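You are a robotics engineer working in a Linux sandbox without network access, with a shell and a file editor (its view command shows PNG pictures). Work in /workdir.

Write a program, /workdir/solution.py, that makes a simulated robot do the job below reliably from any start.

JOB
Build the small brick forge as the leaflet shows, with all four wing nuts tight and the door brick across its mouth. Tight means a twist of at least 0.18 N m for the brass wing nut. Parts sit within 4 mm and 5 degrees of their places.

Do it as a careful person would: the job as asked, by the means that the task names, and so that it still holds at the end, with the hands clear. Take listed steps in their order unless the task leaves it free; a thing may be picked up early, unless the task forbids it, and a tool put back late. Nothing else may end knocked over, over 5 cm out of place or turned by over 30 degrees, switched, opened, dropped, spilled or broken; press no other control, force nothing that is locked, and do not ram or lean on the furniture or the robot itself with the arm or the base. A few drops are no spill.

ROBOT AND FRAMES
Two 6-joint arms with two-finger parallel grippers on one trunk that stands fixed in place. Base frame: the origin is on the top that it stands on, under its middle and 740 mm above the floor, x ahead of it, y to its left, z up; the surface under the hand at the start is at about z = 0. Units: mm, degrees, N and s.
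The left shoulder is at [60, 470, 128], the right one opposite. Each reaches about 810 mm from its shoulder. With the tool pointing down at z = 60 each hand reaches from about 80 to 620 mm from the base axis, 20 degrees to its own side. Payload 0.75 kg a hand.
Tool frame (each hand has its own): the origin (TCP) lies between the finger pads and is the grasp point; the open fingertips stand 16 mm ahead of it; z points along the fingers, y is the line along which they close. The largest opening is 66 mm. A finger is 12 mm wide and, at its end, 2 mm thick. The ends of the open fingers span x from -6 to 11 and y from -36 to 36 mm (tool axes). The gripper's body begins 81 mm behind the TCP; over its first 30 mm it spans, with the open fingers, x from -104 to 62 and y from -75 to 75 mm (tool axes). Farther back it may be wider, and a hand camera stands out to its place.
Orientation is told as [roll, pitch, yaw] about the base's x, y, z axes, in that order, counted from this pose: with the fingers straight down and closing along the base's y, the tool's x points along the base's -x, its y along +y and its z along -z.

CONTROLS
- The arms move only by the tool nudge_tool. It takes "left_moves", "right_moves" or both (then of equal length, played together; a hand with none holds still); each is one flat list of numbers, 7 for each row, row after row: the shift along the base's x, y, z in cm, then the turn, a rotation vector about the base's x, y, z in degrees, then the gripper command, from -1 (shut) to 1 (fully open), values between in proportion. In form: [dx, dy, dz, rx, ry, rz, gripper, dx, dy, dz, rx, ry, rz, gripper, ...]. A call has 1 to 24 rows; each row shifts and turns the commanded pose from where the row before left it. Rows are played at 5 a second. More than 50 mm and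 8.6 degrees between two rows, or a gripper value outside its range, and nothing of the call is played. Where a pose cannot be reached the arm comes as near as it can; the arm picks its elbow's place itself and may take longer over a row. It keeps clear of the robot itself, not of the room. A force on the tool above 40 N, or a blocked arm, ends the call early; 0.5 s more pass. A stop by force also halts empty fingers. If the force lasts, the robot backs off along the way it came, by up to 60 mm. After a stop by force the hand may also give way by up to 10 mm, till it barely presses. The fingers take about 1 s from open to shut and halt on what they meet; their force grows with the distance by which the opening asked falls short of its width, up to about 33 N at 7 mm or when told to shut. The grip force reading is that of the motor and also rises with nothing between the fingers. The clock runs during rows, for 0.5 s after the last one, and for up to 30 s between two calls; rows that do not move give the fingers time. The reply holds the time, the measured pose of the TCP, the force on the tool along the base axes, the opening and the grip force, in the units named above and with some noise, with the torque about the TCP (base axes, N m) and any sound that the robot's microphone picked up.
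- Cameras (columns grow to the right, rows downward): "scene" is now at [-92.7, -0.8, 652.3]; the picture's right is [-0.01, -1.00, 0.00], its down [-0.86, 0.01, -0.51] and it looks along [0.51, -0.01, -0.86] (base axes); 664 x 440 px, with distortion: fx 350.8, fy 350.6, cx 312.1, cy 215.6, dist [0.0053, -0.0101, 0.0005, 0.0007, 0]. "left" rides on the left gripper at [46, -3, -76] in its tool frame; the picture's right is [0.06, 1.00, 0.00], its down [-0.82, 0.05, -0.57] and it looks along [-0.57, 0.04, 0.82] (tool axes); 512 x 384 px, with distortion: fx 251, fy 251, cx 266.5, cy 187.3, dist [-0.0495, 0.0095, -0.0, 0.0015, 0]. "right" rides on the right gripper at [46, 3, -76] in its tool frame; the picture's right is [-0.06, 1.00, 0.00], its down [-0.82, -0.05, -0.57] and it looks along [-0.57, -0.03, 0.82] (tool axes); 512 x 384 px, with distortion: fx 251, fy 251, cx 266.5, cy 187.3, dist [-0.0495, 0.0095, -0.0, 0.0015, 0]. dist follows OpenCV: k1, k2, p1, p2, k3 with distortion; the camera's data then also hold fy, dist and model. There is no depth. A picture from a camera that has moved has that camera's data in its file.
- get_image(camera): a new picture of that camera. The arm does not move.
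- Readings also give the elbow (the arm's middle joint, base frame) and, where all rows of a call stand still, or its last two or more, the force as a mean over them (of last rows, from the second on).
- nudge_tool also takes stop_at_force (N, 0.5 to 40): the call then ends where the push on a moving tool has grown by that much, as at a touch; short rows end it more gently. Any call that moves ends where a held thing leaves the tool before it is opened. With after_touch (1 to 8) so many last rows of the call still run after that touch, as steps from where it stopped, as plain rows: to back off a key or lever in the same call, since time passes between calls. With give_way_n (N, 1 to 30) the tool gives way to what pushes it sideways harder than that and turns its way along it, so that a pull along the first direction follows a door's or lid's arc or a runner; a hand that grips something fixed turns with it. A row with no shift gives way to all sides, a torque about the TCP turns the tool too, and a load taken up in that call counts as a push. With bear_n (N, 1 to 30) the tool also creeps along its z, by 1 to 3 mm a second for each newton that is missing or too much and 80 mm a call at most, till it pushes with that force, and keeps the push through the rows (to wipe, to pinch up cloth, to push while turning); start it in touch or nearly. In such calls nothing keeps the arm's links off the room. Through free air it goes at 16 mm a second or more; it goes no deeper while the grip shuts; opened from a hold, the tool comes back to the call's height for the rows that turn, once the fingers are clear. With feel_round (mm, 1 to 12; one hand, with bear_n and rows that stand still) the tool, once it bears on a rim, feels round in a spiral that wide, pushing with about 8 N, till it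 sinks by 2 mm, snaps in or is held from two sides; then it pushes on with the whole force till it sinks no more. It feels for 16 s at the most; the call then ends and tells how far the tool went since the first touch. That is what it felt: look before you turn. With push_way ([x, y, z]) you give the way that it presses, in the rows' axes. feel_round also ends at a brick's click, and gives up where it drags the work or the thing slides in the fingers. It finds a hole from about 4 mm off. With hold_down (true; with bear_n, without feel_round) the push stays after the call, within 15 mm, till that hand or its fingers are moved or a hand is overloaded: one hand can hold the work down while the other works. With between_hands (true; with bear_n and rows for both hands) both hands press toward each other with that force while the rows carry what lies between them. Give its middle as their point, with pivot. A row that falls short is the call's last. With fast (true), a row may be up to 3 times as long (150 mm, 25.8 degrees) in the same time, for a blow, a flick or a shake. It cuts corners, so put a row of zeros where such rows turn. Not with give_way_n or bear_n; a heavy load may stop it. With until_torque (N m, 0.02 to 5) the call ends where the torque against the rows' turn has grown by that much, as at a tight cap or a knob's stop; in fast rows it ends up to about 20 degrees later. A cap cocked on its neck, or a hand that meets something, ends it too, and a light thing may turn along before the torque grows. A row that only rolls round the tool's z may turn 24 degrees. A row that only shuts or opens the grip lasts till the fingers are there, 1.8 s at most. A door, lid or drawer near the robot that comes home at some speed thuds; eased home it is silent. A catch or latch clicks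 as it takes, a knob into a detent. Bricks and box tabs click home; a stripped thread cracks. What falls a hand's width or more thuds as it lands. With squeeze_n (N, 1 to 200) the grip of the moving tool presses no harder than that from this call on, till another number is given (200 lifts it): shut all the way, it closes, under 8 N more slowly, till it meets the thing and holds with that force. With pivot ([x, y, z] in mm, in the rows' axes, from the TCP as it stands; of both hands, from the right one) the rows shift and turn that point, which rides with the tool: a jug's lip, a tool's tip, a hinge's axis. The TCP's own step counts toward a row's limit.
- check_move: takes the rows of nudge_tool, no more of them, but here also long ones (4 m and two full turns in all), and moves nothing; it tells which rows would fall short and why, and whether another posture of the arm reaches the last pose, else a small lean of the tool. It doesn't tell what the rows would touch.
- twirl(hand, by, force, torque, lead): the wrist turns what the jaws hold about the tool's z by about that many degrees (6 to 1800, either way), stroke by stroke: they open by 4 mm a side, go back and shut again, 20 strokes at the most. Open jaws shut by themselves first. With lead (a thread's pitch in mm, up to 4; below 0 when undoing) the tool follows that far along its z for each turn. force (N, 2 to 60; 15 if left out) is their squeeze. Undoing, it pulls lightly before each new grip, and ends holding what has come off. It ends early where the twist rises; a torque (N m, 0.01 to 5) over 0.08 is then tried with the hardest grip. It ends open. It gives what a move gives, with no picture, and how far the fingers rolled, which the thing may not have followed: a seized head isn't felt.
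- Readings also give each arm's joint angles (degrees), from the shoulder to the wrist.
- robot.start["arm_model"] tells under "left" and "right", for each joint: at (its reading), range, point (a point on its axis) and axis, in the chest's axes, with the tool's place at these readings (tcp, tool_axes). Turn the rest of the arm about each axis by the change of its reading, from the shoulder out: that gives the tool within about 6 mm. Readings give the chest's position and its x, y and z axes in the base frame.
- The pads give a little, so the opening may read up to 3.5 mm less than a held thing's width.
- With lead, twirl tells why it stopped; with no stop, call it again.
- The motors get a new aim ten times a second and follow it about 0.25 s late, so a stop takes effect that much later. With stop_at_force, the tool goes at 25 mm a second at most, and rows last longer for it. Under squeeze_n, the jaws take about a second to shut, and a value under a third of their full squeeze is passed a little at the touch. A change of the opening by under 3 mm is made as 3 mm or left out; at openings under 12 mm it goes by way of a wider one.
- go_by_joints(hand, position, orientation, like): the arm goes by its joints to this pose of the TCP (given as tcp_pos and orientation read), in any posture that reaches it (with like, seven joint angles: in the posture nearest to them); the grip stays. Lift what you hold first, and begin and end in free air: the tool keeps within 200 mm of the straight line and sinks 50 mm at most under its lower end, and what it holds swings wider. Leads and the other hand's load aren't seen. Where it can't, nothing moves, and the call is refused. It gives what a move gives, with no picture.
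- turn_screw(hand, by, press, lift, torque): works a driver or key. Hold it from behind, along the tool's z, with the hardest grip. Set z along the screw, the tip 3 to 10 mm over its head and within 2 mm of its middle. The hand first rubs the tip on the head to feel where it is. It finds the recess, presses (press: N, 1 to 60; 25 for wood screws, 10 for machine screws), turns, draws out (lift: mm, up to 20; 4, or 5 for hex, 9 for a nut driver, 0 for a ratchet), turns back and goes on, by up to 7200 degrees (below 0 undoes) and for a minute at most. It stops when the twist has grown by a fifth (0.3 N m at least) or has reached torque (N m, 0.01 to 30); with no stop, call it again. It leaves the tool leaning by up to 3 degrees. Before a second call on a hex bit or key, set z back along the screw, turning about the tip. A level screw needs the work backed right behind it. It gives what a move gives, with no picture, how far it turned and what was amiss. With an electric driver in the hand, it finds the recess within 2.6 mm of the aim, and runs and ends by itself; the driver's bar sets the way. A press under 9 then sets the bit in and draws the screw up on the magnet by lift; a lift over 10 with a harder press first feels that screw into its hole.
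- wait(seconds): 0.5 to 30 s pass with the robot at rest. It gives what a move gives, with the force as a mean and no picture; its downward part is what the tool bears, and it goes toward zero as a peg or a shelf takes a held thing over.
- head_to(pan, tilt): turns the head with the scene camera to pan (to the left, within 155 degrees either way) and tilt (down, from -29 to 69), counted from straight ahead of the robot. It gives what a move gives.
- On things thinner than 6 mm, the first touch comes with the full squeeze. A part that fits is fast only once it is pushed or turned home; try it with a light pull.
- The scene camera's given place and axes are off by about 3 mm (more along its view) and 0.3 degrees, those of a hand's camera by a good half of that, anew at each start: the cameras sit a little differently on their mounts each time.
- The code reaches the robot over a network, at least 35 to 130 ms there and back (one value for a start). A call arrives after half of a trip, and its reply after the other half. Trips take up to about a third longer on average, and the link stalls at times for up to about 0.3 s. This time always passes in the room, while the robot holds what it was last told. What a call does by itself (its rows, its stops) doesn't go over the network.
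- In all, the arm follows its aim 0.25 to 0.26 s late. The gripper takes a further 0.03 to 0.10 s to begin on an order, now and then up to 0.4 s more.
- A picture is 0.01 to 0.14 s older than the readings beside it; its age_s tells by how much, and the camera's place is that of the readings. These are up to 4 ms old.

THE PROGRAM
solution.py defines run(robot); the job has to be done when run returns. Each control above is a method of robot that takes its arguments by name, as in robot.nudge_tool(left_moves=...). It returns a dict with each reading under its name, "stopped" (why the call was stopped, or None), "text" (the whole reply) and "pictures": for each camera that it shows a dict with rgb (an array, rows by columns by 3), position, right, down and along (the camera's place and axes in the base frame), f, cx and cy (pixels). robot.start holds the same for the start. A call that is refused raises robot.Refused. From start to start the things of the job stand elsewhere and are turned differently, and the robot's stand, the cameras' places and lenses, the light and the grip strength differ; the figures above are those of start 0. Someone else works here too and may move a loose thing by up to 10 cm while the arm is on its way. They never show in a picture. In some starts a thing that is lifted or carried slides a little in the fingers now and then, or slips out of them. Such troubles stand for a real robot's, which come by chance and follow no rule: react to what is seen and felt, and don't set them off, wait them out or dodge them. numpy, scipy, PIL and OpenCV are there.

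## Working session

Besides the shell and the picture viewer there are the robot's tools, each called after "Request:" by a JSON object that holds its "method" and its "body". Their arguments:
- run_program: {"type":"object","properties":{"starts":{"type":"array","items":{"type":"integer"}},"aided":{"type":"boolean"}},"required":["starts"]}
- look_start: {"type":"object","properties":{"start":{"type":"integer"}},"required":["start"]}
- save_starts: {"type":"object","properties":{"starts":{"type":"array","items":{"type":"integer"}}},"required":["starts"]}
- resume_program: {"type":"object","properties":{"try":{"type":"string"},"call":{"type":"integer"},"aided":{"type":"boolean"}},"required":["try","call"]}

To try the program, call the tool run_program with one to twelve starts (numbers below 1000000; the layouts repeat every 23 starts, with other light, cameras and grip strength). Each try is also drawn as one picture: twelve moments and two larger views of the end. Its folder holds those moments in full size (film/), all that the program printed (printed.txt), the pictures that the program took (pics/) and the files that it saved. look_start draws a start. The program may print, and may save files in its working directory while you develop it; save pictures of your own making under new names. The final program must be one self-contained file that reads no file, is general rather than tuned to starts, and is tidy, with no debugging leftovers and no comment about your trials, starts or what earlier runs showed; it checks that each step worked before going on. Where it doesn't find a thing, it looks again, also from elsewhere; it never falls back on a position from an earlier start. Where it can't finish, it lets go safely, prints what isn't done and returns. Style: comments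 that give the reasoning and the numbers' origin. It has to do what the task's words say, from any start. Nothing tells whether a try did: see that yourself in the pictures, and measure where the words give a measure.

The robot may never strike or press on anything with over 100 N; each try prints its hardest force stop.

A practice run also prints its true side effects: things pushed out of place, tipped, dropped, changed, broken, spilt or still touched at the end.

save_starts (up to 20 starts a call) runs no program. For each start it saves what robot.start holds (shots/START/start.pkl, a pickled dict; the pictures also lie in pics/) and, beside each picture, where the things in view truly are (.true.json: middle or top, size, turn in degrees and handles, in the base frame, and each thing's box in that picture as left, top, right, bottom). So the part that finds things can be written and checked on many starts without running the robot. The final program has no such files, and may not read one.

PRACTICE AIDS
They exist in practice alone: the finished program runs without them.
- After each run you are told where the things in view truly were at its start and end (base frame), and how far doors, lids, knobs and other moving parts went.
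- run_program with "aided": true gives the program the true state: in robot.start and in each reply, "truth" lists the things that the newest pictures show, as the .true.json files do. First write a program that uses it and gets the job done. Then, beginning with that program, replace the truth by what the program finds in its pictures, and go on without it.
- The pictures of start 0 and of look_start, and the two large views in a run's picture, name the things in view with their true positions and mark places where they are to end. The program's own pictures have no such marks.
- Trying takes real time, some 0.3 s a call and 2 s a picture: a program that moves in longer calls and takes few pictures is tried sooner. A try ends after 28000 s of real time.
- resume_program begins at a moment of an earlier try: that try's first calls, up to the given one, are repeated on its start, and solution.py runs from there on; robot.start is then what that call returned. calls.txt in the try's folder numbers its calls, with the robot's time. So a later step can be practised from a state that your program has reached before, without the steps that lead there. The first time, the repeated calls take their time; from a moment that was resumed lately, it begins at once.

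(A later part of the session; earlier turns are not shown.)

```bash
cd /workdir; cat src/60_plan.py
```

```text
# ---------------------------------------------------------------------------
# Planning: grips, chains of pick and place, and paths that keep clear of everything known.
# ---------------------------------------------------------------------------

DOWN = turn(X, 180)  # a tool that points down, its camera towards +x
RACK = Shape([box((-48, 48), (-30, 30), (-14.5, -2.5), 12)])  # about a strap that lies on it
BERTH = Shape([cone(0, 0, (0, 20), (190, 190), 20)])  # the room that is kept free for a hand to work in
HOVER = 50.0  # how far over its grip a hand stops to look
# Openings: the fingers stand either side of a nut's boss and push its wings, or pass round the wings.
FORK, PAST_WINGS = 17.0, 42.0
FIRST_TURN = 45.0  # a thread takes within 30 degrees

# tool: its pose in the part's frame; width: what the fingers close on; spread: what they must clear on the way.
Grip = collections.namedtuple("Grip", "tool width spread cost")
# tool: the pose of the hand; opening: of the fingers there; drop: how far the part is let go over its place.
Stop = collections.namedtuple("Stop", "arm grip tool opening drop cost")
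# A place in the forge or on the table. gate: the height over it from which the part has to be lined up.
Goal = collections.namedtuple("Goal", "T gate final")
# A push with shut fingers: the hand's pose before it, the stroke, and where the part is expected to end.
Shove = collections.namedtuple("Shove", "arm tool stroke outcome")


def grip_at(point, heading, lean, depth):
    """A tool over a point, which lies depth mm ahead of the TCP. It leans about the line of closing,
    towards its camera if lean is positive."""
    return pose(point) @ turn(Z, heading) @ turn(Y, lean) @ DOWN @ pose((0, 0, -depth))


def astride(foot, R, clear=3.5):
    """A tool with the axes R whose fingers stand round the nut with this foot. Its axis goes through the
    top of the boss; the fingertips reach as low as they can and stay this clear of the strap as they turn."""
    axis = R[:, 2]
    tips = max(foot[2] + 3, STRAP_TOP + clear + 12.5 * norm(axis[:2]))
    return pose(foot + 8 * Z + axis * (tips - foot[2] - 8) / axis[2], R) @ pose(-TIPS)


def is_lying(kind, T):
    return abs(T[2, 2]) < 0.7 if kind is not NUT else T[2, 2] < 0.7


def is_askew(arm):
    """A nut that is held by its wing tips and has turned by some degrees goes on turning till it snaps out."""
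    return arm.load.kind is NUT and abs(arm.load.local[1, 0]) < math.cos(6 * DEG)


@functools.lru_cache(None)
def grips(kind, lying):
    """The ways to hold a part. Upright costs least; a lean brings the wrist nearer to the shoulder."""
    found = []
    if kind is NUT and lying:
        # By the wing tips, with the lower corner of the fingertips down on the table; a finger between the
        # wings would wedge there. Where nothing else reaches, the fingers may stand a little askew.
        for heading, skew_by, lean in itertools.product((90, -90), (0, 12, -12), (0, 12, -12, 25, -25, 38, -38, 44, -44, 54, -54)):
            T = grip_at(move(NUT_LYING, (0, 0, 12)), heading + skew_by, lean, 13.5) @ pose((-2.5 * math.sin(lean * DEG), 0, 0))
            T = raised(T, 0.3 - move(T, [(6, 0, 16), (-6, 0, 16)])[:, 2].min())
            cost = abs(lean) / 40 + (heading < 0) * 0.5 + (abs(lean) > 50) + abs(skew_by) / 3
            found.append(Grip(inv(NUT_LYING) @ T, 33, 33, cost))
    elif kind is NUT:
        # The pads cover the last 11 mm of the fingers; a wing tip that rides on their rear edge tilts the nut.
        found = [Grip(grip_at((0, 0, 12), heading, lean, 12), 33, 33, abs(lean) / 8)
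                 for heading in (90, -90) for lean in (0, -8, 8, -16, 16, -24, 24)]
    elif kind is BURNER:  # by the tube between collar and bell, with the camera above so that it sees the foot
        found = [Grip(grip_at((0, 0, 79), heading, lean, 9.5), 21, 38, (lean + 60) ** 2 / 100)
                 for heading in range(0, 360, 15) for lean in (-60, -52, -68)]
    elif kind is DOOR:  # by the knob
        found = [Grip(grip_at((0, 0, 67), heading, lean, 9), 18.8, 18.8, abs(lean) / 25 + (lean > 0) * 0.5 + (heading % 180 != 90) * 0.3)
                 for heading in range(0, 360, 15) for lean in (0, -20, 20, -35, 35, -50, -62, 62, 72)]
    elif lying:  # a brick on its side is taken near its upper edge, so that it can be tipped
        _, width, height = kind.shape.high - kind.shape.low
        found = [Grip(inv(kind.rests[1]) @ grip_at((0, 0, width - 8), heading, lean, 8), height, height, abs(lean) / 20)
                 for heading in (0, 180) for lean in (0, -15, 15, -30, 30)]
    else:
        _, width, height = kind.shape.high - kind.shape.low
        # A part with holes is held off its middle, so that the camera looks straight down the nearer hole.
        aside = {WALL: 14, ROOF: 20, STRAP: 18}.get(kind, 0)
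        # The fingertips end this far under the top: as low as the neighbours in the forge allow.
        sunk = {WALL: (24, 18), SHORT: (22, 17), SOCKET: (19,), STRAP: (7.5, 4.6)}.get(kind, (24,))
        depth = 13 if kind is STRAP else 8
        for heading, lean, tips in itertools.product((0, 180), (0, -8, 8, -12, 12, -17, 17, -25, 25, -35, 35, -45), sunk):
            T = turn(Z, heading) @ grip_at((aside, 0, height / 2 - tips + 16 - depth), 0, lean, depth)
            if kind is STRAP:
                T = raised(T, height / 2 - tips - move(T, [(6, 0, 16), (-6, 0, 16)])[:, 2].min())
            found.append(Grip(T, width, width, abs(lean) / (8 if kind is STRAP else 20) + (lean > 0) * 0.3 + (sunk[0] - tips) / 4))
    return sorted(found, key=lambda grip: grip.cost)


def forge_goal(kind, T):
    """The goal for a part whose place is T, with what stands in its way: rods, neighbours or the lip."""
    foot = T[2, 3] + kind.shape.low[2]
    top = {SHORT: foot + 32, SOCKET: 134, BURNER: 158, DOOR: 46}.get(kind, ROD_TOP)
    return Goal(T, top - foot, True)


class Planner:
    def __init__(self, world):
        self.world = world
        self.mishaps = []  # (arm, pose of its tool) where something went wrong

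    def obstacles(self, *but):
        found = [(t.shape, t.T) for t in self.world.known() if t not in but and t.parent not in self.world.arms]
        # A burner that was lost from sight may still stand there.
        found += [(t.shape, t.last_seen) for t in self.world.things if t.kind is BURNER and t.local is None and t.last_seen is not None]
        return found + [(RACK, T) for T in self.world.rack if not any(t.kind is STRAP for t in but)] + [(FIXTURES, np.eye(4))]

    def room(self, arm, q, opening, obstacles, enough, load=None, table=True):
        """The least distance of the hand, the forearm and a load (shape, pose in the hand) from the obstacles."""
        T = arm.tool_at(q)
        hand = gripper(round(opening))
        bodies = [(hand, T)] + ([(load[0], T @ load[1])] if load else [])
        room = enough
        for shape, at in bodies:
            heights = move(at, shape.corners)[:, 2]
            if not table and heights.min() > -0.1:  # the fingertips may just reach it
                heights = heights[shape.corners[:, 2] < -70] - 3
            room = min(room, heights.min())
            for other in obstacles:
                room = min(room, clearance(shape, at, *other, enough))
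        balls = arm.balls(q)[3:]
        room = min(room, balls[:, 2].min() - 45)
        for shape, at in obstacles:
            if norm(balls - move(at, shape.middle), axis=1).min() < shape.radius + 45 + enough:
                room = min(room, shape.distance(move(inv(at), balls)).min() - 45)
        return room

    def within(self, arm, T):
        """A quick test of whether the wrist can be near this pose at all."""
        return norm(T[:3, 3] - HAND * T[:3, 2] - arm.shoulder) < 612

    def strain(self, *postures):
        """A cost for working near the end of a joint's range, where there is little room to correct."""
        return max(np.clip(1 - np.minimum(q - LOW, HIGH - q) / [10, 8, 22, 20, 14, 15], 0, 1).sum() for q in postures) * 2

    def risk(self, arm, tool):
        """A cost for each time that something went wrong with the hand at about this pose, and for
        coming near the robot itself, which stops its hands up to 22 mm short of its body."""
        crowding = max(0, 22 - clearance(gripper(40), tool, FIXTURES, np.eye(4), 22))
        return crowding / 4 + 2 * sum(other is arm and max(gap(tool, T)) < 15 for other, T in self.mishaps)

    def take_hold(self, arm, kind, T, grip, obstacles):
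        """The stop at which an arm can take a part at T with this grip, or None."""
        tool = T @ grip.tool
        postures = self.within(arm, raised(tool, 20)) and [arm.reach(raised(tool, h)) for h in (0, HOVER - 15)]
        if not postures or any(q is None for q in postures):
            return None
        for penalty, extra in ((0, 20), (0.3, 12), (1.0, 7)):
            opening = min(OPEN, grip.spread + extra)
            if self.room(arm, postures[0], opening, obstacles, 8, table=False) > (5 if extra > 7 else 1.5):
                middle = arm.angles_for(raised(tool, 17))
                if min(self.room(arm, q, opening, obstacles, 8) for q in (middle, postures[1])) > 3:
                    return Stop(arm, grip, tool, opening, 0, grip.cost + penalty + self.strain(*postures) + self.risk(arm, tool))
        return None

    def set_in(self, arm, kind, goal, grip, obstacles, margin=2.4):
        """The stop at which an arm with this grip can let go of a part at a goal, or None."""
        tool = goal.T @ grip.tool
        entry = self.entry(kind, goal, tool)
        postures = self.within(arm, entry) and [arm.reach(tool), arm.reach(entry)]
        if postures and kind is NUT and goal.final:
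            postures.append(arm.reach(about(goal.T, -FIRST_TURN - 5 * margin) @ raised(tool, goal.gate)))
        if not postures or any(q is None for q in postures):
            return None
        opening = min(OPEN, grip.spread + (7 if kind is DOOR else 9))
        if kind is DOOR and margin < 2:  # at a pinch the opening fingers may brush the roof, which is clamped by then
            margin -= 1.2
        # Where the hand would meet the rods, or its fingertips what lies under a strap, it lets go a little early.
        most = {WALL: 15, SHORT: 15, STRAP: 9}.get(kind, 0) if goal.final else 13
        for drop in (0, *range(3, most + 1, 2)):
            q = arm.reach(raised(tool, drop))
            if q is not None and self.room(arm, q, opening, obstacles, 8, table=False) > (margin if goal.final else 6):
                way = [arm.angles_for(raised(tool, h)) for h in np.linspace(drop, entry[2, 3] - tool[2, 3], 4)[1:]]
                if min(self.room(arm, q, opening, obstacles, 8) for q in way) > margin:
                    cost = drop / (10 if kind in (WALL, STRAP) else 5 if goal.final else 1)
                    return Stop(arm, grip, tool, opening, drop, cost + self.strain(*postures) + self.risk(arm, tool))
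        return None

    def entry(self, kind, goal, tool):
        """Where the way in begins: over everything that the part has to pass."""
        if kind is DOOR and goal.final:
            return pose(-18 * self.world.base.T[:3, 0]) @ raised(tool, 30)
        return raised(tool, goal.gate + (12 if kind in (NUT, SHORT) else 32 if kind is SOCKET and goal.final else 18))

    def turned(self, kind, goal):
        """The goal in each turn of the part that comes to the same."""
        if not goal.final:
            return [goal]
        angles = range(0, 360, 15) if kind in (NUT, BURNER) else (0, 180)
        return [goal._replace(T=goal.T @ turn(Z, angle)) for angle in angles]

    def picks(self, kind, T, obstacles, choices, most=None):
        stops = (self.take_hold(arm, kind, T, grip, obstacles) for arm, grip in choices)
        return sorted(itertools.islice(filter(None, stops), most), key=lambda stop: stop.cost)

    def holds(self, thing, obstacles, most):
        """The better ways to take a part where it lies."""
        choices = [(arm, grip) for grip in grips(thing.kind, is_lying(thing.kind, thing.T)) for arm in self.world.arms]
        return self.picks(thing.kind, thing.T, obstacles, choices, most)

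    def effort(self, kind, T, obstacles):
        """The cost of the best way to take a part at T, and 9 at the most."""
        best = 9
        for grip, arm in itertools.product(grips(kind, is_lying(kind, T)), self.world.arms):
            stop = grip.cost < best and self.take_hold(arm, kind, T, grip, obstacles)
            best = min(best, stop.cost) if stop else best
        return best

    def is_awkward(self, thing, *without):
        return not thing.sketchy and self.effort(thing.kind, thing.T, self.obstacles(thing, *without)) > 7

    def aside(self, thing, reserved):
        """A way to put a part elsewhere on the table, clear of some reserved (shape, pose)."""
        obstacles = self.obstacles(thing)
        return self.relay(thing, self.holds(thing, obstacles, 30), [], obstacles + reserved)

    def endings(self, kind, goal, obstacles, margin=2.4):
        """The better ways to hold a part as it goes to its goal, each as (stop, turn of the goal)."""
        found, tried = [], {}
        for grip, arm in itertools.product(grips(kind, False), self.world.arms):
            if found and grip.cost > 2.5 + min(stop.cost + stop.grip.cost for stop, _ in found):
                break
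            stops = []
            for end in self.turned(kind, goal):
                key = arm, tuple(np.round(end.T @ grip.tool, 2).ravel())  # other grips and turns give the same pose
                if key not in tried:
                    tried[key] = self.set_in(arm, kind, end, grip, obstacles, margin)
                if tried[key]:
                    stops.append((tried[key]._replace(grip=grip), end))
            found += sorted(stops, key=lambda pair: pair[0].cost)[:1]
        return found

    def route(self, thing, goal):
        """The first pick and place of the cheapest way to bring a part to its goal: (cost, pick, goal, place)."""
        kind, obstacles = thing.kind, self.obstacles(thing)
        endings = self.endings(kind, goal, obstacles) or self.endings(kind, goal, obstacles, 1.2)
        onward = [(stop.arm, stop.grip, stop.cost) for stop, _ in endings]
        if thing.parent in self.world.arms:
            pick = self.as_held(thing.parent)
            direct = [(place.cost, pick, end, place) for end in self.turned(kind, goal)
                      for place in [self.set_in(pick.arm, kind, end, pick.grip, obstacles, 0.6)] if place]
            if direct and not is_askew(pick.arm) and thing.failures % 3 != 2:  # a grip that has failed twice is changed
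                return min(direct, key=lambda way: way[0])
            return self.relay(thing, [pick], onward, obstacles)
        if not endings:
            return None
        lying = is_lying(kind, thing.T)
        direct = [(pick.cost + place.cost, pick, end, place) for place, end in ([] if lying and kind.righted is not None else endings)
                  for pick in self.picks(kind, thing.T, obstacles, [(place.arm, place.grip)])]
        best = min(direct, key=lambda way: way[0], default=None)
        if best and best[0] < 3 + min(grip.cost + cost for _, grip, cost in onward):
            return best
        relay = self.relay(thing, self.holds(thing, obstacles, 30), onward, obstacles)
        return min(filter(None, (best, relay)), key=lambda way: way[0], default=None)

    def as_held(self, arm):
        return Stop(arm, arm.grip._replace(tool=inv(arm.load.local)), arm.T, 0, 0, 0)

    def relay(self, thing, picks, onward, obstacles):
        """A way to stand a part on the table for another grip. One that lies is taken with the hand leaning
        one way and let go with the opposite lean; where there is no room for that, it is first laid down elsewhere."""
        def from_above(T, grip):
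            return T is not None and (T @ grip.tool)[2, 2] < (-0.25 if kind is DOOR else -0.4)
        kind, arms = thing.kind, self.world.arms
        if not onward or thing.parent in arms or is_lying(kind, thing.T):
            onward = onward + [(arm, grip, 2) for arm in arms for grip in grips(kind, False)[:2]]
        ways = [(kind.upright, kind.upright, onward), (kind.righted, kind.upright, onward)]
        if kind.righted is not None:
            lying, to_go = kind.rests[kind is not NUT], 3.5 + min(grip.cost + cost for _, grip, cost in onward)
            ways.append((raised(lying, 1), lying, [(arm, grip, to_go) for arm in arms for grip in grips(kind, True)
                                                   if from_above(kind.righted, grip) and any(arm is pick.arm for pick in picks)]))
        best = None
        for let_go, rest, later in ways:
            ready = [pick for pick in picks if from_above(let_go, pick.grip)]
            if ready and (best is None or best[1].cost > ready[0].cost + 2):
                way = self.by_way_of_table(kind, thing.T, ready, let_go, rest, later, obstacles)
                best = min(filter(None, (best, way)), key=lambda way: way[0], default=None)
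        return best

    def fork(self, nut):
        """The arm and the tool's axes for screwing a nut down, leaning no more than the reach calls for."""
        rod, ways = np.r_[nut.T[:2, 3], ROD_TOP], []
        obstacles = self.obstacles(nut, *(thing for thing in self.world.forge() if thing.kind is not NUT))
        for arm, lean, aside in itertools.product(self.world.arms, range(0, 28, 2), (0, 30, -30)):
            T = grip_at(rod, heading_of(rod - arm.shoulder) + aside, -lean, 16)
            q = np.r_[arm.angles_for(T)[:5], 0]
            if (q > LOW).all() and (q < HIGH).all():
                cost = lean / 10 + abs(aside) / 60 + np.clip((44 - q[2]) / 12, 0, 3)
                ways.append((cost + self.strain(q) + self.risk(arm, pose(rod)), arm, q))
        for _, arm, q in sorted(ways, key=lambda way: way[0]):
            if all(self.room(arm, np.r_[q[:5], roll], PAST_WINGS, obstacles, 12) > 10 for roll in range(-160, 121, 20)):
                return arm, arm.tool_at(q)[:3, :3]
        raise Trouble("no hand has room to turn the wing nut")

    def shove(self, thing):
        """The best of many pushes that move and turn a part, which no hand can take, till one can."""
        kind, random, obstacles = thing.kind, self.world.random, self.obstacles(thing)
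        shape, hand = kind.shape, gripper(0)
        skin = move(thing.T, shape.skin)
        middle = move(thing.T, kind.core.mean(0))
        before = [min(12, clearance(shape, thing.T, *other, 12) - 0.5) for other in obstacles]
        found = []
        for _ in range(4000):
            arm, way = self.world.arms[random.integers(2)], rot(Z * random.uniform(-math.pi, math.pi))[:, 0]
            across, length = np.cross(Z, way), random.uniform(20, 60 if kind is NUT else 90)
            line = middle + across * random.uniform(-0.8, 0.8) * ((skin - middle) @ across).max() - np.outer(np.arange(shape.radius, 0, -1), way)
            inside = shape.distance(move(inv(thing.T), line))
            first = (inside < 1).argmax()
            if inside[first] >= 1 or (kind is not NUT and inside[first - 1] - inside[first] < 0.85):
                continue  # it would miss, or slide along a face that it meets at over 30 degrees
            touch = line[first]
            lean = random.uniform(-45, 45)
            tool = grip_at(touch, random.uniform(0, 360), lean, 16)
            tool = raised(tool, max(1.5, middle[2] - 6) - move(tool, hand.corners)[:, 2].min())
            if not self.within(arm, raised(tool, 30)):
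                continue
            # The leaning fingers overhang their tips, and touch that much sooner.
            back = next((b for b in range(8, 40, 4) if clearance(hand, pose(-b * way) @ tool, shape, thing.T, 6) > 5), None)
            # A part that slides on the table turns as if its friction acted at 0.55 of its radius.
            arm_of_push = (touch - middle) * [1, 1, 0]
            angle = np.cross(arm_of_push, way)[2] * length / ((0.55 * shape.radius) ** 2 + arm_of_push @ arm_of_push) / DEG
            if back is None or abs(angle) > 50:
                continue
            tool, stroke = pose(-back * way) @ tool, way * (length + 6)
            postures = [arm.reach(pose(stroke * s + Z * h) @ tool) for s, h in ((0, 0), (0.5, 0), (1, 0), (0, 40), (1, 40))]
            if any(q is None for q in postures) or any(self.room(arm, q, 0, obstacles, 8, table=False) < 5 for q in postures):
                continue
            stages = [pose(way * length * s) @ about(pose(touch), angle * s) @ thing.T for s in (0.3, 0.6, 1)]
            if any(clearance(shape, T, *other, 12) < least for T in stages for other, least in zip(obstacles, before)):
                continue
            outcomes = [about(stages[-1], miss) @ stages[-1] for miss in np.array([-1, 0, 1]) * (30 if kind is NUT else 12)]
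            cost = sum(self.effort(kind, T, obstacles) for T in outcomes) / 3
            cost += max(0, min(norm(stages[-1][:3, 3] - a.shoulder) for a in self.world.arms) - 550) / 25
            found.append((cost + length / 100 + back / 10 + self.strain(*postures) + self.risk(arm, tool), Shove(arm, tool, stroke, stages[-1])))
            if len(found) == 50:
                break
        return min(found, key=lambda pair: pair[0])[1] if found else None

    def spots(self):
        """Poses on the table in random order."""
        for _ in range(6000):
            x, y, yaw = self.world.random.uniform((70, -420, -180), (560, 420, 180))
            if self.world.random.random() < 0.6:  # both arms reach only the strip along the middle
                y /= 2
            yield flat(x, y, 0, yaw)

    def by_way_of_table(self, kind, T, picks, let_go, rest, onward, obstacles):
        """A spot on the table where one of these picks can put the part, for one of the onward grips to take it."""
        onward = sorted(onward, key=lambda choice: choice[1].cost + choice[2])
        best, tested = None, 0
        for spot in self.spots():
            there, goal = spot @ rest, Goal(spot @ let_go, 8, False)
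            givers = [pick for pick in picks if self.within(pick.arm, raised(goal.T @ pick.grip.tool, 45))]
            takers = givers and [choice for choice in onward if self.within(choice[0], raised(there @ choice[1].tool, 50))]
            if not takers:
                continue
            cost = 2 + norm(spot[:2, 3] - T[:2, 3]) / 500
            if best and cost + givers[0].cost + takers[0][1].cost + takers[0][2] > best[0] - 0.1:
                continue
            room = min(clearance(kind.shape, there, *other, 40) for other in obstacles)
            if room < (22 if kind is NUT else 10):
                continue
            cost += (40 - room) / 30
            give = next(((pick, stop) for pick in givers[:8]
                         for stop in [self.set_in(pick.arm, kind, goal, pick.grip, obstacles)] if stop), None)
            take = give and next((stop.cost + more for arm, grip, more in takers[:10]
                                  for stop in [self.take_hold(arm, kind, there, grip, obstacles)] if stop), None)
            if take is not None and (best is None or cost + give[0].cost + give[1].cost + take < best[0]):
                best = cost + give[0].cost + give[1].cost + take, give[0], goal, give[1]
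            tested += 1
            if tested > (60 if best else 400):
                break
        return best

    def path(self, arm, goal, opening):
        """Joint angles that lead from where the arm is to a goal, 22 mm clear of everything but at the two ends."""
        obstacles = self.obstacles()
        for other in self.world.arms:
            if other is not arm:
                obstacles.append((gripper(OPEN), other.T))
        load = arm.load and (arm.load.shape, arm.load.local)
        ends = [(arm.tool_at(q)[:3, 3], min(22, self.room(arm, q, opening, obstacles, 22, load)) - 1.5) for q in (arm.q, goal)]

        def free(a, b, most=22):
            count = math.ceil((np.abs(b - a) * DEG * [550, 550, 400, 220, 220, 120]).sum() / 22) + 1
            for s in sorted(np.linspace(0, 1, count), key=lambda s: abs(s - 0.5) * 7 % 1):
                q = a + s * (b - a)
                here = arm.tool_at(q)[:3, 3]
                need = min([most] + [room + 0.25 * max(0, norm(here - end) - 25) for end, room in ends])
                if self.room(arm, q, opening, obstacles, 22, load) < need - 0.01:
                    return False
            return True

        def over(q, height):
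            """Straight up from q; where the arm is too short for that, the wrist draws in as it rises."""
            T = raised(arm.tool_at(q), height)
            inward = unit((arm.shoulder - T[:3, 3]) * [1, 1, 0])
            tries = (arm.reach(twisted(T, np.r_[inward * pull, np.cross(Z, inward) * lean * DEG]))
                     for lean, pull in ((0, 0), (5, 0), (10, 0), (16, 0), (22, 10), (25, 40), (25, 90)))
            return next((up for up in tries if up is not None and up[2] > min(BENT, q[2] + 2)), q)

        if free(arm.q, goal):
            return [goal]
        starts, finishes = [[arm.q]], [[goal]]
        for height in (30, 60, 95, 135, 180):
            for ways, (_, room) in zip((starts, finishes), ends):
                up = over(ways[0][0], height)
                if free(ways[-1][-1], up, min(room, 10)):
                    ways.append(ways[-1] + [up])
            for a, b in itertools.product(starts[-2:], finishes[-2:]):
                if free(a[-1], b[-1]):
                    return a[1:] + b[::-1]
        for _ in range(150):
            a, b = (ways[self.world.random.integers(len(ways))] for ways in (starts, finishes))
            via = a[-1] + (b[-1] - a[-1]) * self.world.random.random() + self.world.random.normal(size=6) * [15, 12, 15, 10, 10, 30]
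            via = np.clip(via - [0, 12, 0, 0, 0, 0], LOW + [6, 6, BENT - LOW[2], 6, 10, 6], HIGH - 6)
            if free(a[-1], via) and free(via, b[-1]):
                return a[1:] + [via] + b[::-1]
        raise Trouble(f"no clear path for the {arm.side} arm")
```

```bash
cd /workdir; cat src/70_job.py
```

```text
# ---------------------------------------------------------------------------
# Moving the hands through free air, and keeping track of where things are.
# ---------------------------------------------------------------------------

# How a part may sit in the fingers, in the tool's axes: the pads fix it across, but not along them.
IN_HAND = spread((1.5, 0.7, 1.5), (1.0, 2.5, 1.0))
CARRIED = spread((1.0, 0.1, 1.0), (0.3, 1.5, 0.3))
TWISTED = spread(0, (1.5, 0, 2.5))  # a nut held by its wing tips can also turn askew
SLID = spread((7, 1.5, 6), (3, 14, 3))


class Scout:
    def __init__(self, robot):
        self.robot = robot
        self.world = World(robot)
        self.plan = Planner(self.world)
        self.attempt = None  # the arm that is at work, and the pose that it makes for
        self.vanished = False  # whether a thing has gone from its place since the last survey

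    def travel(self, arm, T, opening=None):
        """Takes a hand through free air to a pose."""
        goal = arm.reach(T)
        if goal is None:
            raise Trouble(f"the {arm.side} arm does not reach that far")
        if opening is not None:
            arm.opening = opening
        arm.follow(self.plan.path(arm, goal, arm.width if arm.load else max(arm.width, arm.opening)), 30 if arm.load else 42)

    def park(self, arm):
        side = np.sign(arm.shoulder[1])
        T = grip_at((230, 540 * side, 270), 180 + 25 * side, 0, 0)
        if gap(arm.T, T)[0] > 40 and not arm.load:
            self.travel(arm, T)

    def make_way(self, arm):
        for other in self.world.arms:
            if other is not arm:
                self.park(other)

    def rise(self, arm, height):
        """Straight up by a height, or as much of it as the arm can."""
        heights = [h for h in np.linspace(height, 0, 9) if arm.reach(raised(arm.T, h)) is not None]
        if heights and heights[0] > 1:
            arm.follow(arm.line(raised(arm.T, heights[0])), 14)

    def lift_clear(self, arm, least):
        """Straight up till the hand and its load are free of rods, holder and neighbours."""
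        obstacles, load = self.plan.obstacles(), arm.load and (arm.load.shape, arm.load.local)
        free = (h for h in range(least, 160, 8)
                if self.plan.room(arm, arm.angles_for(raised(arm.T, h)), arm.width, obstacles, 8, load) > 7)
        self.rise(arm, next(free, least))

    def missing(self):
        return [kind for kind in KINDS if len(self.world.known(kind)) < kind.count]

    def blends_in(self, load):
        """Over the base, whose colour it has, the door's edges are fainter than those of its shadow."""
        return load is not None and load.kind is DOOR and norm(load.T[:2, 3] - self.world.base.T[:2, 3]) < 150

    def look(self, arm):
        """A picture from a hand. What it holds may have slid, and is then sought more widely."""
        world, load = self.world, arm.load
        if self.blends_in(load):
            load = None
        if load:
            world.loosen(load, CARRIED + (load.kind is NUT) * TWISTED)
        picture = world.look(arm.side)
        if world.known(BASE) and norm(arm.T[:2, 3] - world.base.T[:2, 3]) < 130:
            world.follow_forge(picture, [(4, 2)])
        if load and picture.supports.get(load, 0) < 0.55:
            world.loosen(load, SLID)
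            picture.supports.update(world.fit(picture, [load]))
        self.review(picture)
        return picture

    def review(self, picture):
        for thing in self.world.known():
            if thing.doubts and thing in picture.supports and thing.parent is None and thing is not self.world.base:
                self.refind(picture, thing)
        if NUT in self.missing():
            self.world.spot_nuts(picture)

    def refind(self, picture, thing):
        """Looks for a thing near where it was: someone may have moved it by 10 cm. If it is not
        found but its colour is still there, it stays in the map as something to keep clear of."""
        world, kind, was = self.world, thing.kind, thing.T
        world.lose(thing)
        if world.detect(picture, [kind], was[:3, 3], 120 + kind.shape.radius, usual=False):
            return
        if world.tint(picture, kind, inv(picture.eye.T) @ was) > 0.5:
            world.set_down(thing, was, 3, 4)
        else:
            self.vanished = True

    def glance(self):
        """A picture from the head, to notice what has been moved."""
        self.review(self.world.look("scene"))
        if self.vanished or self.world.base.doubts:
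            self.survey()

    def survey(self):
        """Three pictures from the head, with the arms out of the way. Clear finds go first, so that
        they can account for their pixels before the doubtful ones are weighed."""
        world, pictures = self.world, []
        for arm in world.arms:
            self.park(arm)
        for pan in (28, -28, 0):
            self.robot.head_to(pan=pan, tilt=55)
            pictures.insert(0, world.look("scene"))
            if world.base.doubts:
                world.follow_forge(pictures[0], [(8, 3), (25, 8), (50, 15), (70, 25)])
            for thing in world.known():
                if thing.doubts and thing.parent is None and thing is not world.base:
                    world.lose(thing)
        for kinds, least, usual in (([BASE, LEAFLET], 0.5, True), (KINDS, 0.75, True), (KINDS, 0.75, True), (KINDS, 0.62, False)):
            for picture in pictures:
                world.recall(picture)
                world.detect(picture, [kind for kind in kinds if kind is not NUT], usual=usual, least=least)
        for picture in pictures:
            world.recall(picture)
            world.spot_nuts(picture)
        self.vanished = False

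    def view(self, arm, point, height):
        """Shows a hand's camera a point from about a height over it."""
        for rise, lean, aside in itertools.product((0, 50), (0, -15, 15, -30, 30), (150, -150, 90, -90, 30, -30)):
            T = grip_at(point, heading_of(point - arm.shoulder) + aside, lean, 0)
            camera = T @ self.world.eyes[arm.side].local
            # The fingers hide the lower half of the picture, so the point is put above its middle.
            sight = unit(camera[:3, 2] - 0.3 * camera[:3, 1])
            T = pose(point + sight * (height + rise + 76) / sight[2] - camera[:3, 3]) @ T
            q = arm.reach(T)
            if q is not None and self.plan.strain(q) < 1 and self.plan.room(arm, q, OPEN, self.plan.obstacles(), 35) >= 35:
                self.make_way(arm)
                self.travel(arm, T, OPEN)
                return self.look(arm)
        return None

    def view_by_either(self, point, *heights):
        """Like view, by the nearer hand that can."""
        arms = sorted(self.world.arms, key=lambda arm: norm(arm.shoulder - point))
        return next(filter(None, (self.view(arm, point, height) for height in heights for arm in arms)), None)

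    def calibrate(self):
        """Each hand looks at its side of the table, which tells its errors before it comes near anything."""
        for arm in self.world.arms:
            side = np.sign(arm.shoulder[1])
            for x, y in ((280, 330), (420, 200), (260, 110)):
                picture = self.view(arm, np.array([x, side * y, 0.0]), 215)
                if picture:
                    self.world.detect(picture, [kind for kind in self.missing() if kind is not NUT], least=0.7)

    def loose(self, kind):
        return [thing for thing in self.world.known(kind) if not thing.built_in]

    def look_for(self, point, kinds, usual=True):
        """Looks at a point of the table with a hand. Every look spots missing nuts by itself."""
        picture = self.view_by_either(point, 170)
        if picture:
            self.world.detect(picture, [kind for kind in kinds if kind is not NUT], usual=usual, least=0.7 if usual else 0.6)

    def seek(self, kind):
        """Looks for a missing part: from the head, then with the hands over the whole table."""
        self.survey()
        places = [np.array([x, y, 0.0]) for x in (120, 330, 540) for y in range(-600, 601, 200)]
        # What the head cannot see lies behind other things, most of all behind the forge.
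        places.sort(key=lambda p: norm(p - self.world.base.T[:3, 3] - 170 * X) if self.world.known(BASE) else 0)
        for point in places:
            if self.loose(kind):
                return
            self.look_for(point, [kind], usual=False)
        if not self.loose(kind):
            raise Missing(f"no loose {kind.name} is to be seen")

    def inspect(self, thing):
        """Has a hand look closely at a part of which only the place is known."""
        kind, spot = thing.kind, thing.T[:3, 3] * [1, 1, 0]
        picture = self.view_by_either(spot, *((60, 140) if kind is NUT else (150,)))
        self.world.lose(thing)
        if picture is None:
            raise Trouble(f"no hand gets to see the {kind.name}")
        if not self.world.detect(picture, [kind], spot, 20 + 1.2 * kind.shape.radius, usual=False):
            self.world.spot_nuts(picture)
            raise Trouble(f"the {kind.name} is not where it was seen")
```

```bash
cd /workdir; cat src/75_hands.py
```

```text
# ---------------------------------------------------------------------------
# Taking parts, putting them in place, and screwing the wing nuts on.
# ---------------------------------------------------------------------------

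PITCH = 1.25  # of the rods' thread, in mm a turn
# N m at the wrist. The job asks for 0.18 at the nut, and the wrist's own friction takes up to 0.1.
TIGHT = 0.42
# The last joint's angle at the end of a stroke; the fork then stands this far ahead of the wings' line.
STROKE_END, FORK_LEAD = 90.0, 39.0


class Hands(Scout):
    def verify(self, arm, thing, planned):
        """Looks at a part that is about to be taken, which has to be near where the plan had it."""
        self.world.loosen(thing, spread(1, 1) * ON_TABLE ** 2)
        picture = self.look(arm)
        if thing.local is not None and picture.supports.get(thing, 0) < 0.5:
            self.world.lose(thing)
            if not self.world.detect(picture, [thing.kind], planned[:3, 3], 120 + thing.shape.radius, usual=False):
                self.vanished = True
        if thing.local is not None:
            thing.local = thing.local @ min(thing.kind.same, key=lambda same: gap(planned, thing.T @ same)[1])
        if thing.local is None or max(gap(planned, thing.T)) > 14:
            raise Trouble(f"the {thing.kind.name} is not where it was")

    def pick(self, thing, stop):
        arm, grip, world = stop.arm, stop.grip, self.world
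        self.make_way(arm)
        self.attempt, planned = (arm, stop.tool), thing.T
        # The burner topples at a touch, so the first look is from over its top. Small things get a closer one.
        first, *closer = {BURNER: (95, 45), NUT: (HOVER, 22), STRAP: (HOVER, 22), DOOR: (HOVER, 22)}.get(thing.kind, (HOVER,))
        hover = next(T for h in (first, first - 15, HOVER - 15) for T in [raised(stop.tool, h)]
                     if arm.reach(T) is not None or h == HOVER - 15)
        self.travel(arm, hover, stop.opening)
        self.verify(arm, thing, planned)
        for height in closer:
            arm.follow(arm.line(raised(thing.T @ grip.tool, height)), 14)
            self.verify(arm, thing, planned)
        if not self.plan.take_hold(arm, thing.kind, thing.T, grip, self.plan.obstacles(thing)):
            raise Trouble(f"no room for this grip on the {thing.kind.name}")
        tool = thing.T @ grip.tool
        fine = thing.kind in (NUT, STRAP)
        clear = 10 if fine else 30
        arm.follow(arm.line(raised(tool, clear)), 14)
        arm.settle(raised(tool, clear), (1.5, 1.5, 4, 1.5, 1.5, 1.5), tries=3)
        # Fingertips that go right down to the table would be held by it, so they are lined up just before.
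        rest = 4.5 * (move(tool, TIPS)[2] < 6)
        ready = arm.short_of(tool, rest)
        arm.follow(arm.line(raised(ready, 2 - rest / 4)), 10, free=False)
        if arm.miss(ready)[2] < -10:
            raise Trouble(f"the fingers met something over the {thing.kind.name}")
        off = arm.settle(ready, (0.9, 0.9, 0.9 + rest / 6, 1, 1, 1) if fine else (1.5, 1.5, 1.5, 1, 1, 1), 12 * Z, tries=5)
        if rest and off < 3:
            arm.dip(0.5 - arm.miss(tool)[2], 6)
        if off > 3 or arm.miss(tool)[2] < -5:
            raise Trouble(f"the fingers do not get down round the {thing.kind.name}")
        held = inv(arm.T) @ thing.T
        # The grip is full at 7 mm short. Stopping there lets a nut that turns drop rather than wedge on a finger.
        arm.set_opening(grip.width - 8.5 if is_lying(thing.kind, thing.T) and thing.kind is NUT else 0)
        if not -4.5 < arm.width - grip.width < 2.5:
            width = arm.width
            world.loosen(thing, spread(8, 10) * ON_TABLE ** 2)
            arm.set_opening(stop.opening)
            raise Trouble(f"the fingers closed to {width:.1f} mm on the {thing.kind.name}")
        # The pads centre the part and square it up; along them it stays where it was.
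        shift = twist_between(inv(grip.tool), held) * [1, 0, 1, 0, 1, 0]
        world.set(thing, arm.T @ twisted(inv(grip.tool), shift), IN_HAND, arm)
        arm.load, arm.grip = thing, grip
        self.lift_clear(arm, 30)
        self.check_load(arm)

    def shove(self, thing, push):
        """Pushes a part along the table. Where it ends is left to a new look."""
        arm, planned = push.arm, thing.T
        self.make_way(arm)
        self.attempt = arm, push.tool
        self.travel(arm, raised(push.tool, 40), 0)
        self.verify(arm, thing, planned)
        tool = pose((thing.T[:3, 3] - planned[:3, 3]) * [1, 1, 0]) @ push.tool
        arm.follow(arm.line(raised(tool, 5)), 10, free=False)
        arm.settle(raised(tool, 3), (2, 2, 1, 2, 2, 2), TIPS, tries=4)
        arm.dip(-arm.miss(tool, TIPS)[2], 6)
        self.world.set_down(thing, push.outcome, 20, 20)
        thing.sketchy = True
        arm.follow(arm.line(pose(push.stroke) @ tool), 6, free=False)
        arm.follow(arm.line(pose(-8 * unit(push.stroke) + 8 * Z) @ arm.T), 10, free=False)
        self.rise(arm, 40)

    def check_load(self, arm):
        """Looks at what a hand holds, and returns the picture."""
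        if arm.is_empty():
            raise Trouble(f"the {arm.load.kind.name} has left the fingers")
        picture = self.look(arm)
        if picture.supports.get(arm.load, 0) < (0.2 if self.blends_in(arm.load) else 0.4):
            raise Trouble(f"the {arm.load.kind.name} does not show in the fingers")
        return picture

    def check_forge(self, picture):
        """The forge has to show where it is thought to be."""
        supports = [picture.supports[thing] for thing in self.world.forge() if thing in picture.supports]
        if supports and max(supports) < 0.5:
            self.world.base.doubts += 1
            raise Trouble("the forge is not where it was")

    def place(self, goal, stop):
        """Brings the part in a hand to a goal and lets go."""
        arm, world, plan = stop.arm, self.world, self.plan
        thing, kind = arm.load, arm.load.kind
        frame = Node(local=np.eye(4)) if not goal.final else world.known(SOCKET)[0] if kind is BURNER else world.base
        local = inv(frame.T) @ goal.T

        def tool(height):
            return raised(frame.T @ local, height) @ inv(thing.local)

        self.make_way(arm)
        self.attempt = arm, stop.tool
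        self.travel(arm, plan.entry(kind, goal, tool(0)))
        if goal.final:
            self.check_forge(self.check_load(arm))
            stop = plan.set_in(arm, kind, goal._replace(T=frame.T @ local), plan.as_held(arm).grip, plan.obstacles(thing), 0.1)
            if stop is None:
                raise Trouble(f"the {kind.name} sits badly in the fingers")
            if kind is NUT:
                self.start_thread(arm, tool, goal.gate)
                return
            self.thread_in(arm, tool, goal.gate)
        arm.follow(arm.line(tool(stop.drop + 2)), 9, free=not goal.final)
        if kind in (SHORT, SOCKET, DOOR) and goal.final:  # no rod guides these
            self.look(arm)
            arm.settle(tool(stop.drop + 2), (0.9, 0.9, 2, 1.5, 1.5, 1), tries=3)
        arm.dip(-arm.miss(tool(stop.drop - 1))[2])
        if arm.miss(tool(stop.drop))[2] < -6:
            raise Trouble(f"the {kind.name} does not go down")
        arm.set_opening(stop.opening)
        arm.load = None
        world.set_down(thing, frame.T @ local, 2, 2)
        if tilt_of(goal.T) > 10:  # it has dropped onto its foot, or lies on its side; a finger may be under it
            if kind is not NUT:
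                arm.follow(arm.line(arm.T @ pose(-30 * Z)), 10)
            thing.sketchy = True
        self.rise(arm, 45)

    def thread_in(self, arm, tool, gate):
        """Lines a part up just over its rods or its gap, and lowers it the first few mm."""
        def ready():
            return arm.short_of(tool(gate), 4)
        thing = arm.load
        snug = {SHORT: 0.8, SOCKET: 0.6, DOOR: 1.0}.get(thing.kind, 0.45)
        slack = (snug, snug, 1.5, 0.7, 0.7, snug * (8 if thing.kind is BURNER else 0.8))
        for _ in range(8):
            arm.follow(arm.line(ready()), 10)
            self.check_load(arm)
            foot = move(thing.local, Z * thing.shape.low[2])
            arm.settle(ready(), slack, foot)
            arm.dip(11 - arm.miss(ready(), foot)[2], 6)
            if arm.miss(tool(gate), foot)[2] > 2.5:
                return
            self.check_load(arm)
            arm.dip(-5, 6)
        raise Trouble(f"the {thing.kind.name} does not go in")

    def start_thread(self, arm, tool, gate):
        """Sets a nut on its rod and turns it, lightly pressed, till it holds against a pull. Then lets go."""
        def turned(angle, height):
            return about(tool(0) @ nut.local, -angle) @ tool(height)

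        def reached(angle):
            return arm.reach(turned(angle, gate + 4)) is not None
        nut = arm.load
        # Each new try begins where the last one ended, as far round as the arm can follow.
        ahead, back = (list(itertools.takewhile(reached, way * np.arange(0, 181, 15))) for way in (1, -1))
        first = min(0, max(ahead, default=0) - FIRST_TURN)
        starts = [a for a in dict.fromkeys(ahead + back) if (a - first) % FIRST_TURN == 0 and a + FIRST_TURN in ahead + back]
        for angle in itertools.islice(itertools.cycle(starts), 6):
            arm.follow(arm.arc(tool(0) @ nut.local, arm.short_of(turned(angle, gate), 3)), 12)
            self.check_load(arm)
            if is_askew(arm):
                raise Trouble("the wing nut has turned askew in the fingers")
            foot, ready = nut.local[:3, 3], arm.short_of(turned(angle, gate), 3)
            arm.settle(ready, (0.5, 0.5, 1.5, 1, 1, 4), foot)
            arm.dip(7 - arm.miss(ready, foot)[2], 6)
            arm.follow([arm.angles_for(turned(angle + a, gate - 3.5)) for a in np.linspace(0, FIRST_TURN, 7)[1:]], 20, free=False)
            low = move(arm.T, foot)[2]
            arm.dip(-7, 6)
            if move(arm.T, foot)[2] - low < 2.5 and arm.width > 25:
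                on_rod = raised(tool(0) @ nut.local, gate - 1)
                self.world.set(nut, flat(*on_rod[:3, 3], yaw_of(arm.T @ nut.local)), spread(0.5, (1, 1, 5)), self.world.base)
                arm.load, arm.opening = None, PAST_WINGS
                arm.play([aim_for(arm.q)], rests=2)
                self.rise(arm, 25)
                return
        raise Trouble("the wing nut's thread does not take")

    def screw_down(self, nut):
        """Turns a nut that has taken the thread till it is seated and tight."""
        arm, R = self.plan.fork(nut)
        self.make_way(arm)
        self.attempt = arm, pose((*nut.T[:2, 3], ROD_TOP))
        tight = stiff = False
        for _ in range(14):
            over = raised(astride(nut.T[:3, 3], R), 28)
            if norm(arm.miss(over)[:3]) > 25:
                self.travel(arm, arm.tool_at(self.fork_angles(arm, nut, over)), PAST_WINGS)
            else:
                arm.opening = PAST_WINGS
                arm.follow([np.r_[arm.angles_for(over)[:5], arm.q[5]]], 14)
            left = self.height_of(arm, nut)
            if tight and left < 3:
                return
            if left > 1.2 and not stiff:
                tight, stiff = False, self.run_down(arm, nut, R, min(7, round((left - 0.7) / (PITCH / 2))))
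            else:
                tight, stiff = self.tighten(arm, nut, R), False
        raise Trouble("the wing nut does not get tight")

    def height_of(self, arm, nut):
        """Looks at a nut on its rod, and returns how far it still is over the strap."""
        world, was = self.world, nut.local
        for mm, degrees in ((1, 10), (3, 50), (3, 50)):
            world.set(nut, world.base.T @ was, spread((0.4, 0.4, mm), (0.5, 0.5, degrees)), world.base)
            picture = self.look(arm)
            self.check_forge(picture)
            if picture.supports.get(nut, 0) > 0.55:
                return nut.local[2, 3] - STRAP_TOP
        if world.tint(picture, NUT, inv(picture.eye.T) @ nut.T) < 0.15:  # no brass there at all
            world.lose(nut)
        raise Trouble("the wing nut does not show on its rod")

    def fork_angles(self, arm, nut, T):
        """The angles for a pose of the tool, rolled back as far as it can with the wings along the pads."""
        q = np.r_[arm.angles_for(T)[:5], 0]
        q[5] = (yaw_of(inv(arm.tool_at(q)) @ nut.T) + 160) % 180 - 160
        return q

    def run_down(self, arm, nut, R, strokes):
        """Spins a nut down by half turns: the fingers, a little apart, push its wings round like a fork.
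        Returns whether it has become stiff."""
        trim = np.zeros(3)
        for _ in range(strokes):
            goal = astride(nut.T[:3, 3], R)
            low, high = (self.fork_angles(arm, nut, pose(trim + Z * h) @ goal) for h in (0, 10))
            high[5] = low[5]
            arm.set_aim(aim_for(high))
            arm.opening = FORK
            arm.play([aim_for(low)], rests=2)
            astray = abs(arm.width - FORK) > 3
            stiff = not astray and arm.roll(STROKE_END, pace=36, until_torque=0.15)
            miss = arm.miss(goal, TIPS)[:3]
            pushed = max(0, arm.q[5] - FORK_LEAD - low[5])
            nut.local = raised(nut.local, -PITCH * pushed / 360) @ turn(Z, -pushed)
            arm.opening = PAST_WINGS
            arm.play([aim_for(np.r_[high[:5], arm.q[5] - 5])], rests=2)
            if stiff or astray or norm(miss) > 6:
                return bool(stiff)
            trim = np.clip(trim + 0.35 * miss, -3, 3)
        return False

    def tighten(self, arm, nut, R):
        """One slow stroke with the fingers shut on the boss. Returns whether the nut has taken the full twist."""
        goal = astride(nut.T[:3, 3], R, 0)
        low, high = (self.fork_angles(arm, nut, raised(goal, h)) for h in (0, 10))
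        high[5] = low[5]
        arm.set_aim(aim_for(high))
        arm.opening = 24
        arm.follow([low], 10, free=False)
        arm.settle(arm.tool_at(low), (1.2, 1.2, 3, 2, 2, 8), TIPS, tries=3)
        for _ in range(3):
            if arm.miss(goal, TIPS)[2] < -1.2:
                arm.dip(-arm.miss(goal, TIPS)[2], 6, free=True)
        arm.opening = 8
        arm.play([aim_for(arm.q)], rests=3)

        def gripping():  # the boss is 11 to 14 mm thick, and the wings wedge the fingers apart as they bear
            return 9 < arm.width < 23 and norm(arm.miss(goal, TIPS)[:2]) < 4.5
        tight, deep = False, arm.miss(goal, TIPS)[2] > -2.5  # a finger that rides up on a wing would lever the forge away
        if deep and gripping() and arm.roll(min(low[5] + 200, STROKE_END + 30), pace=20, until_torque=0.2):
            for _ in range(10):
                if not gripping():
                    break
                if arm.twist > TIGHT:
                    arm.call("wait", seconds=0.5)
                    tight = arm.twist > 0.8 * TIGHT
                    if tight:
                        break
                arm.roll(arm.aim[5] + 4)
        pushed = max(0, arm.q[5] - 10 - low[5])
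        nut.local = raised(nut.local, -PITCH * pushed / 360) @ turn(Z, -pushed)
        arm.opening = 30
        arm.play([aim_for(arm.q)], rests=2)
        return tight
```

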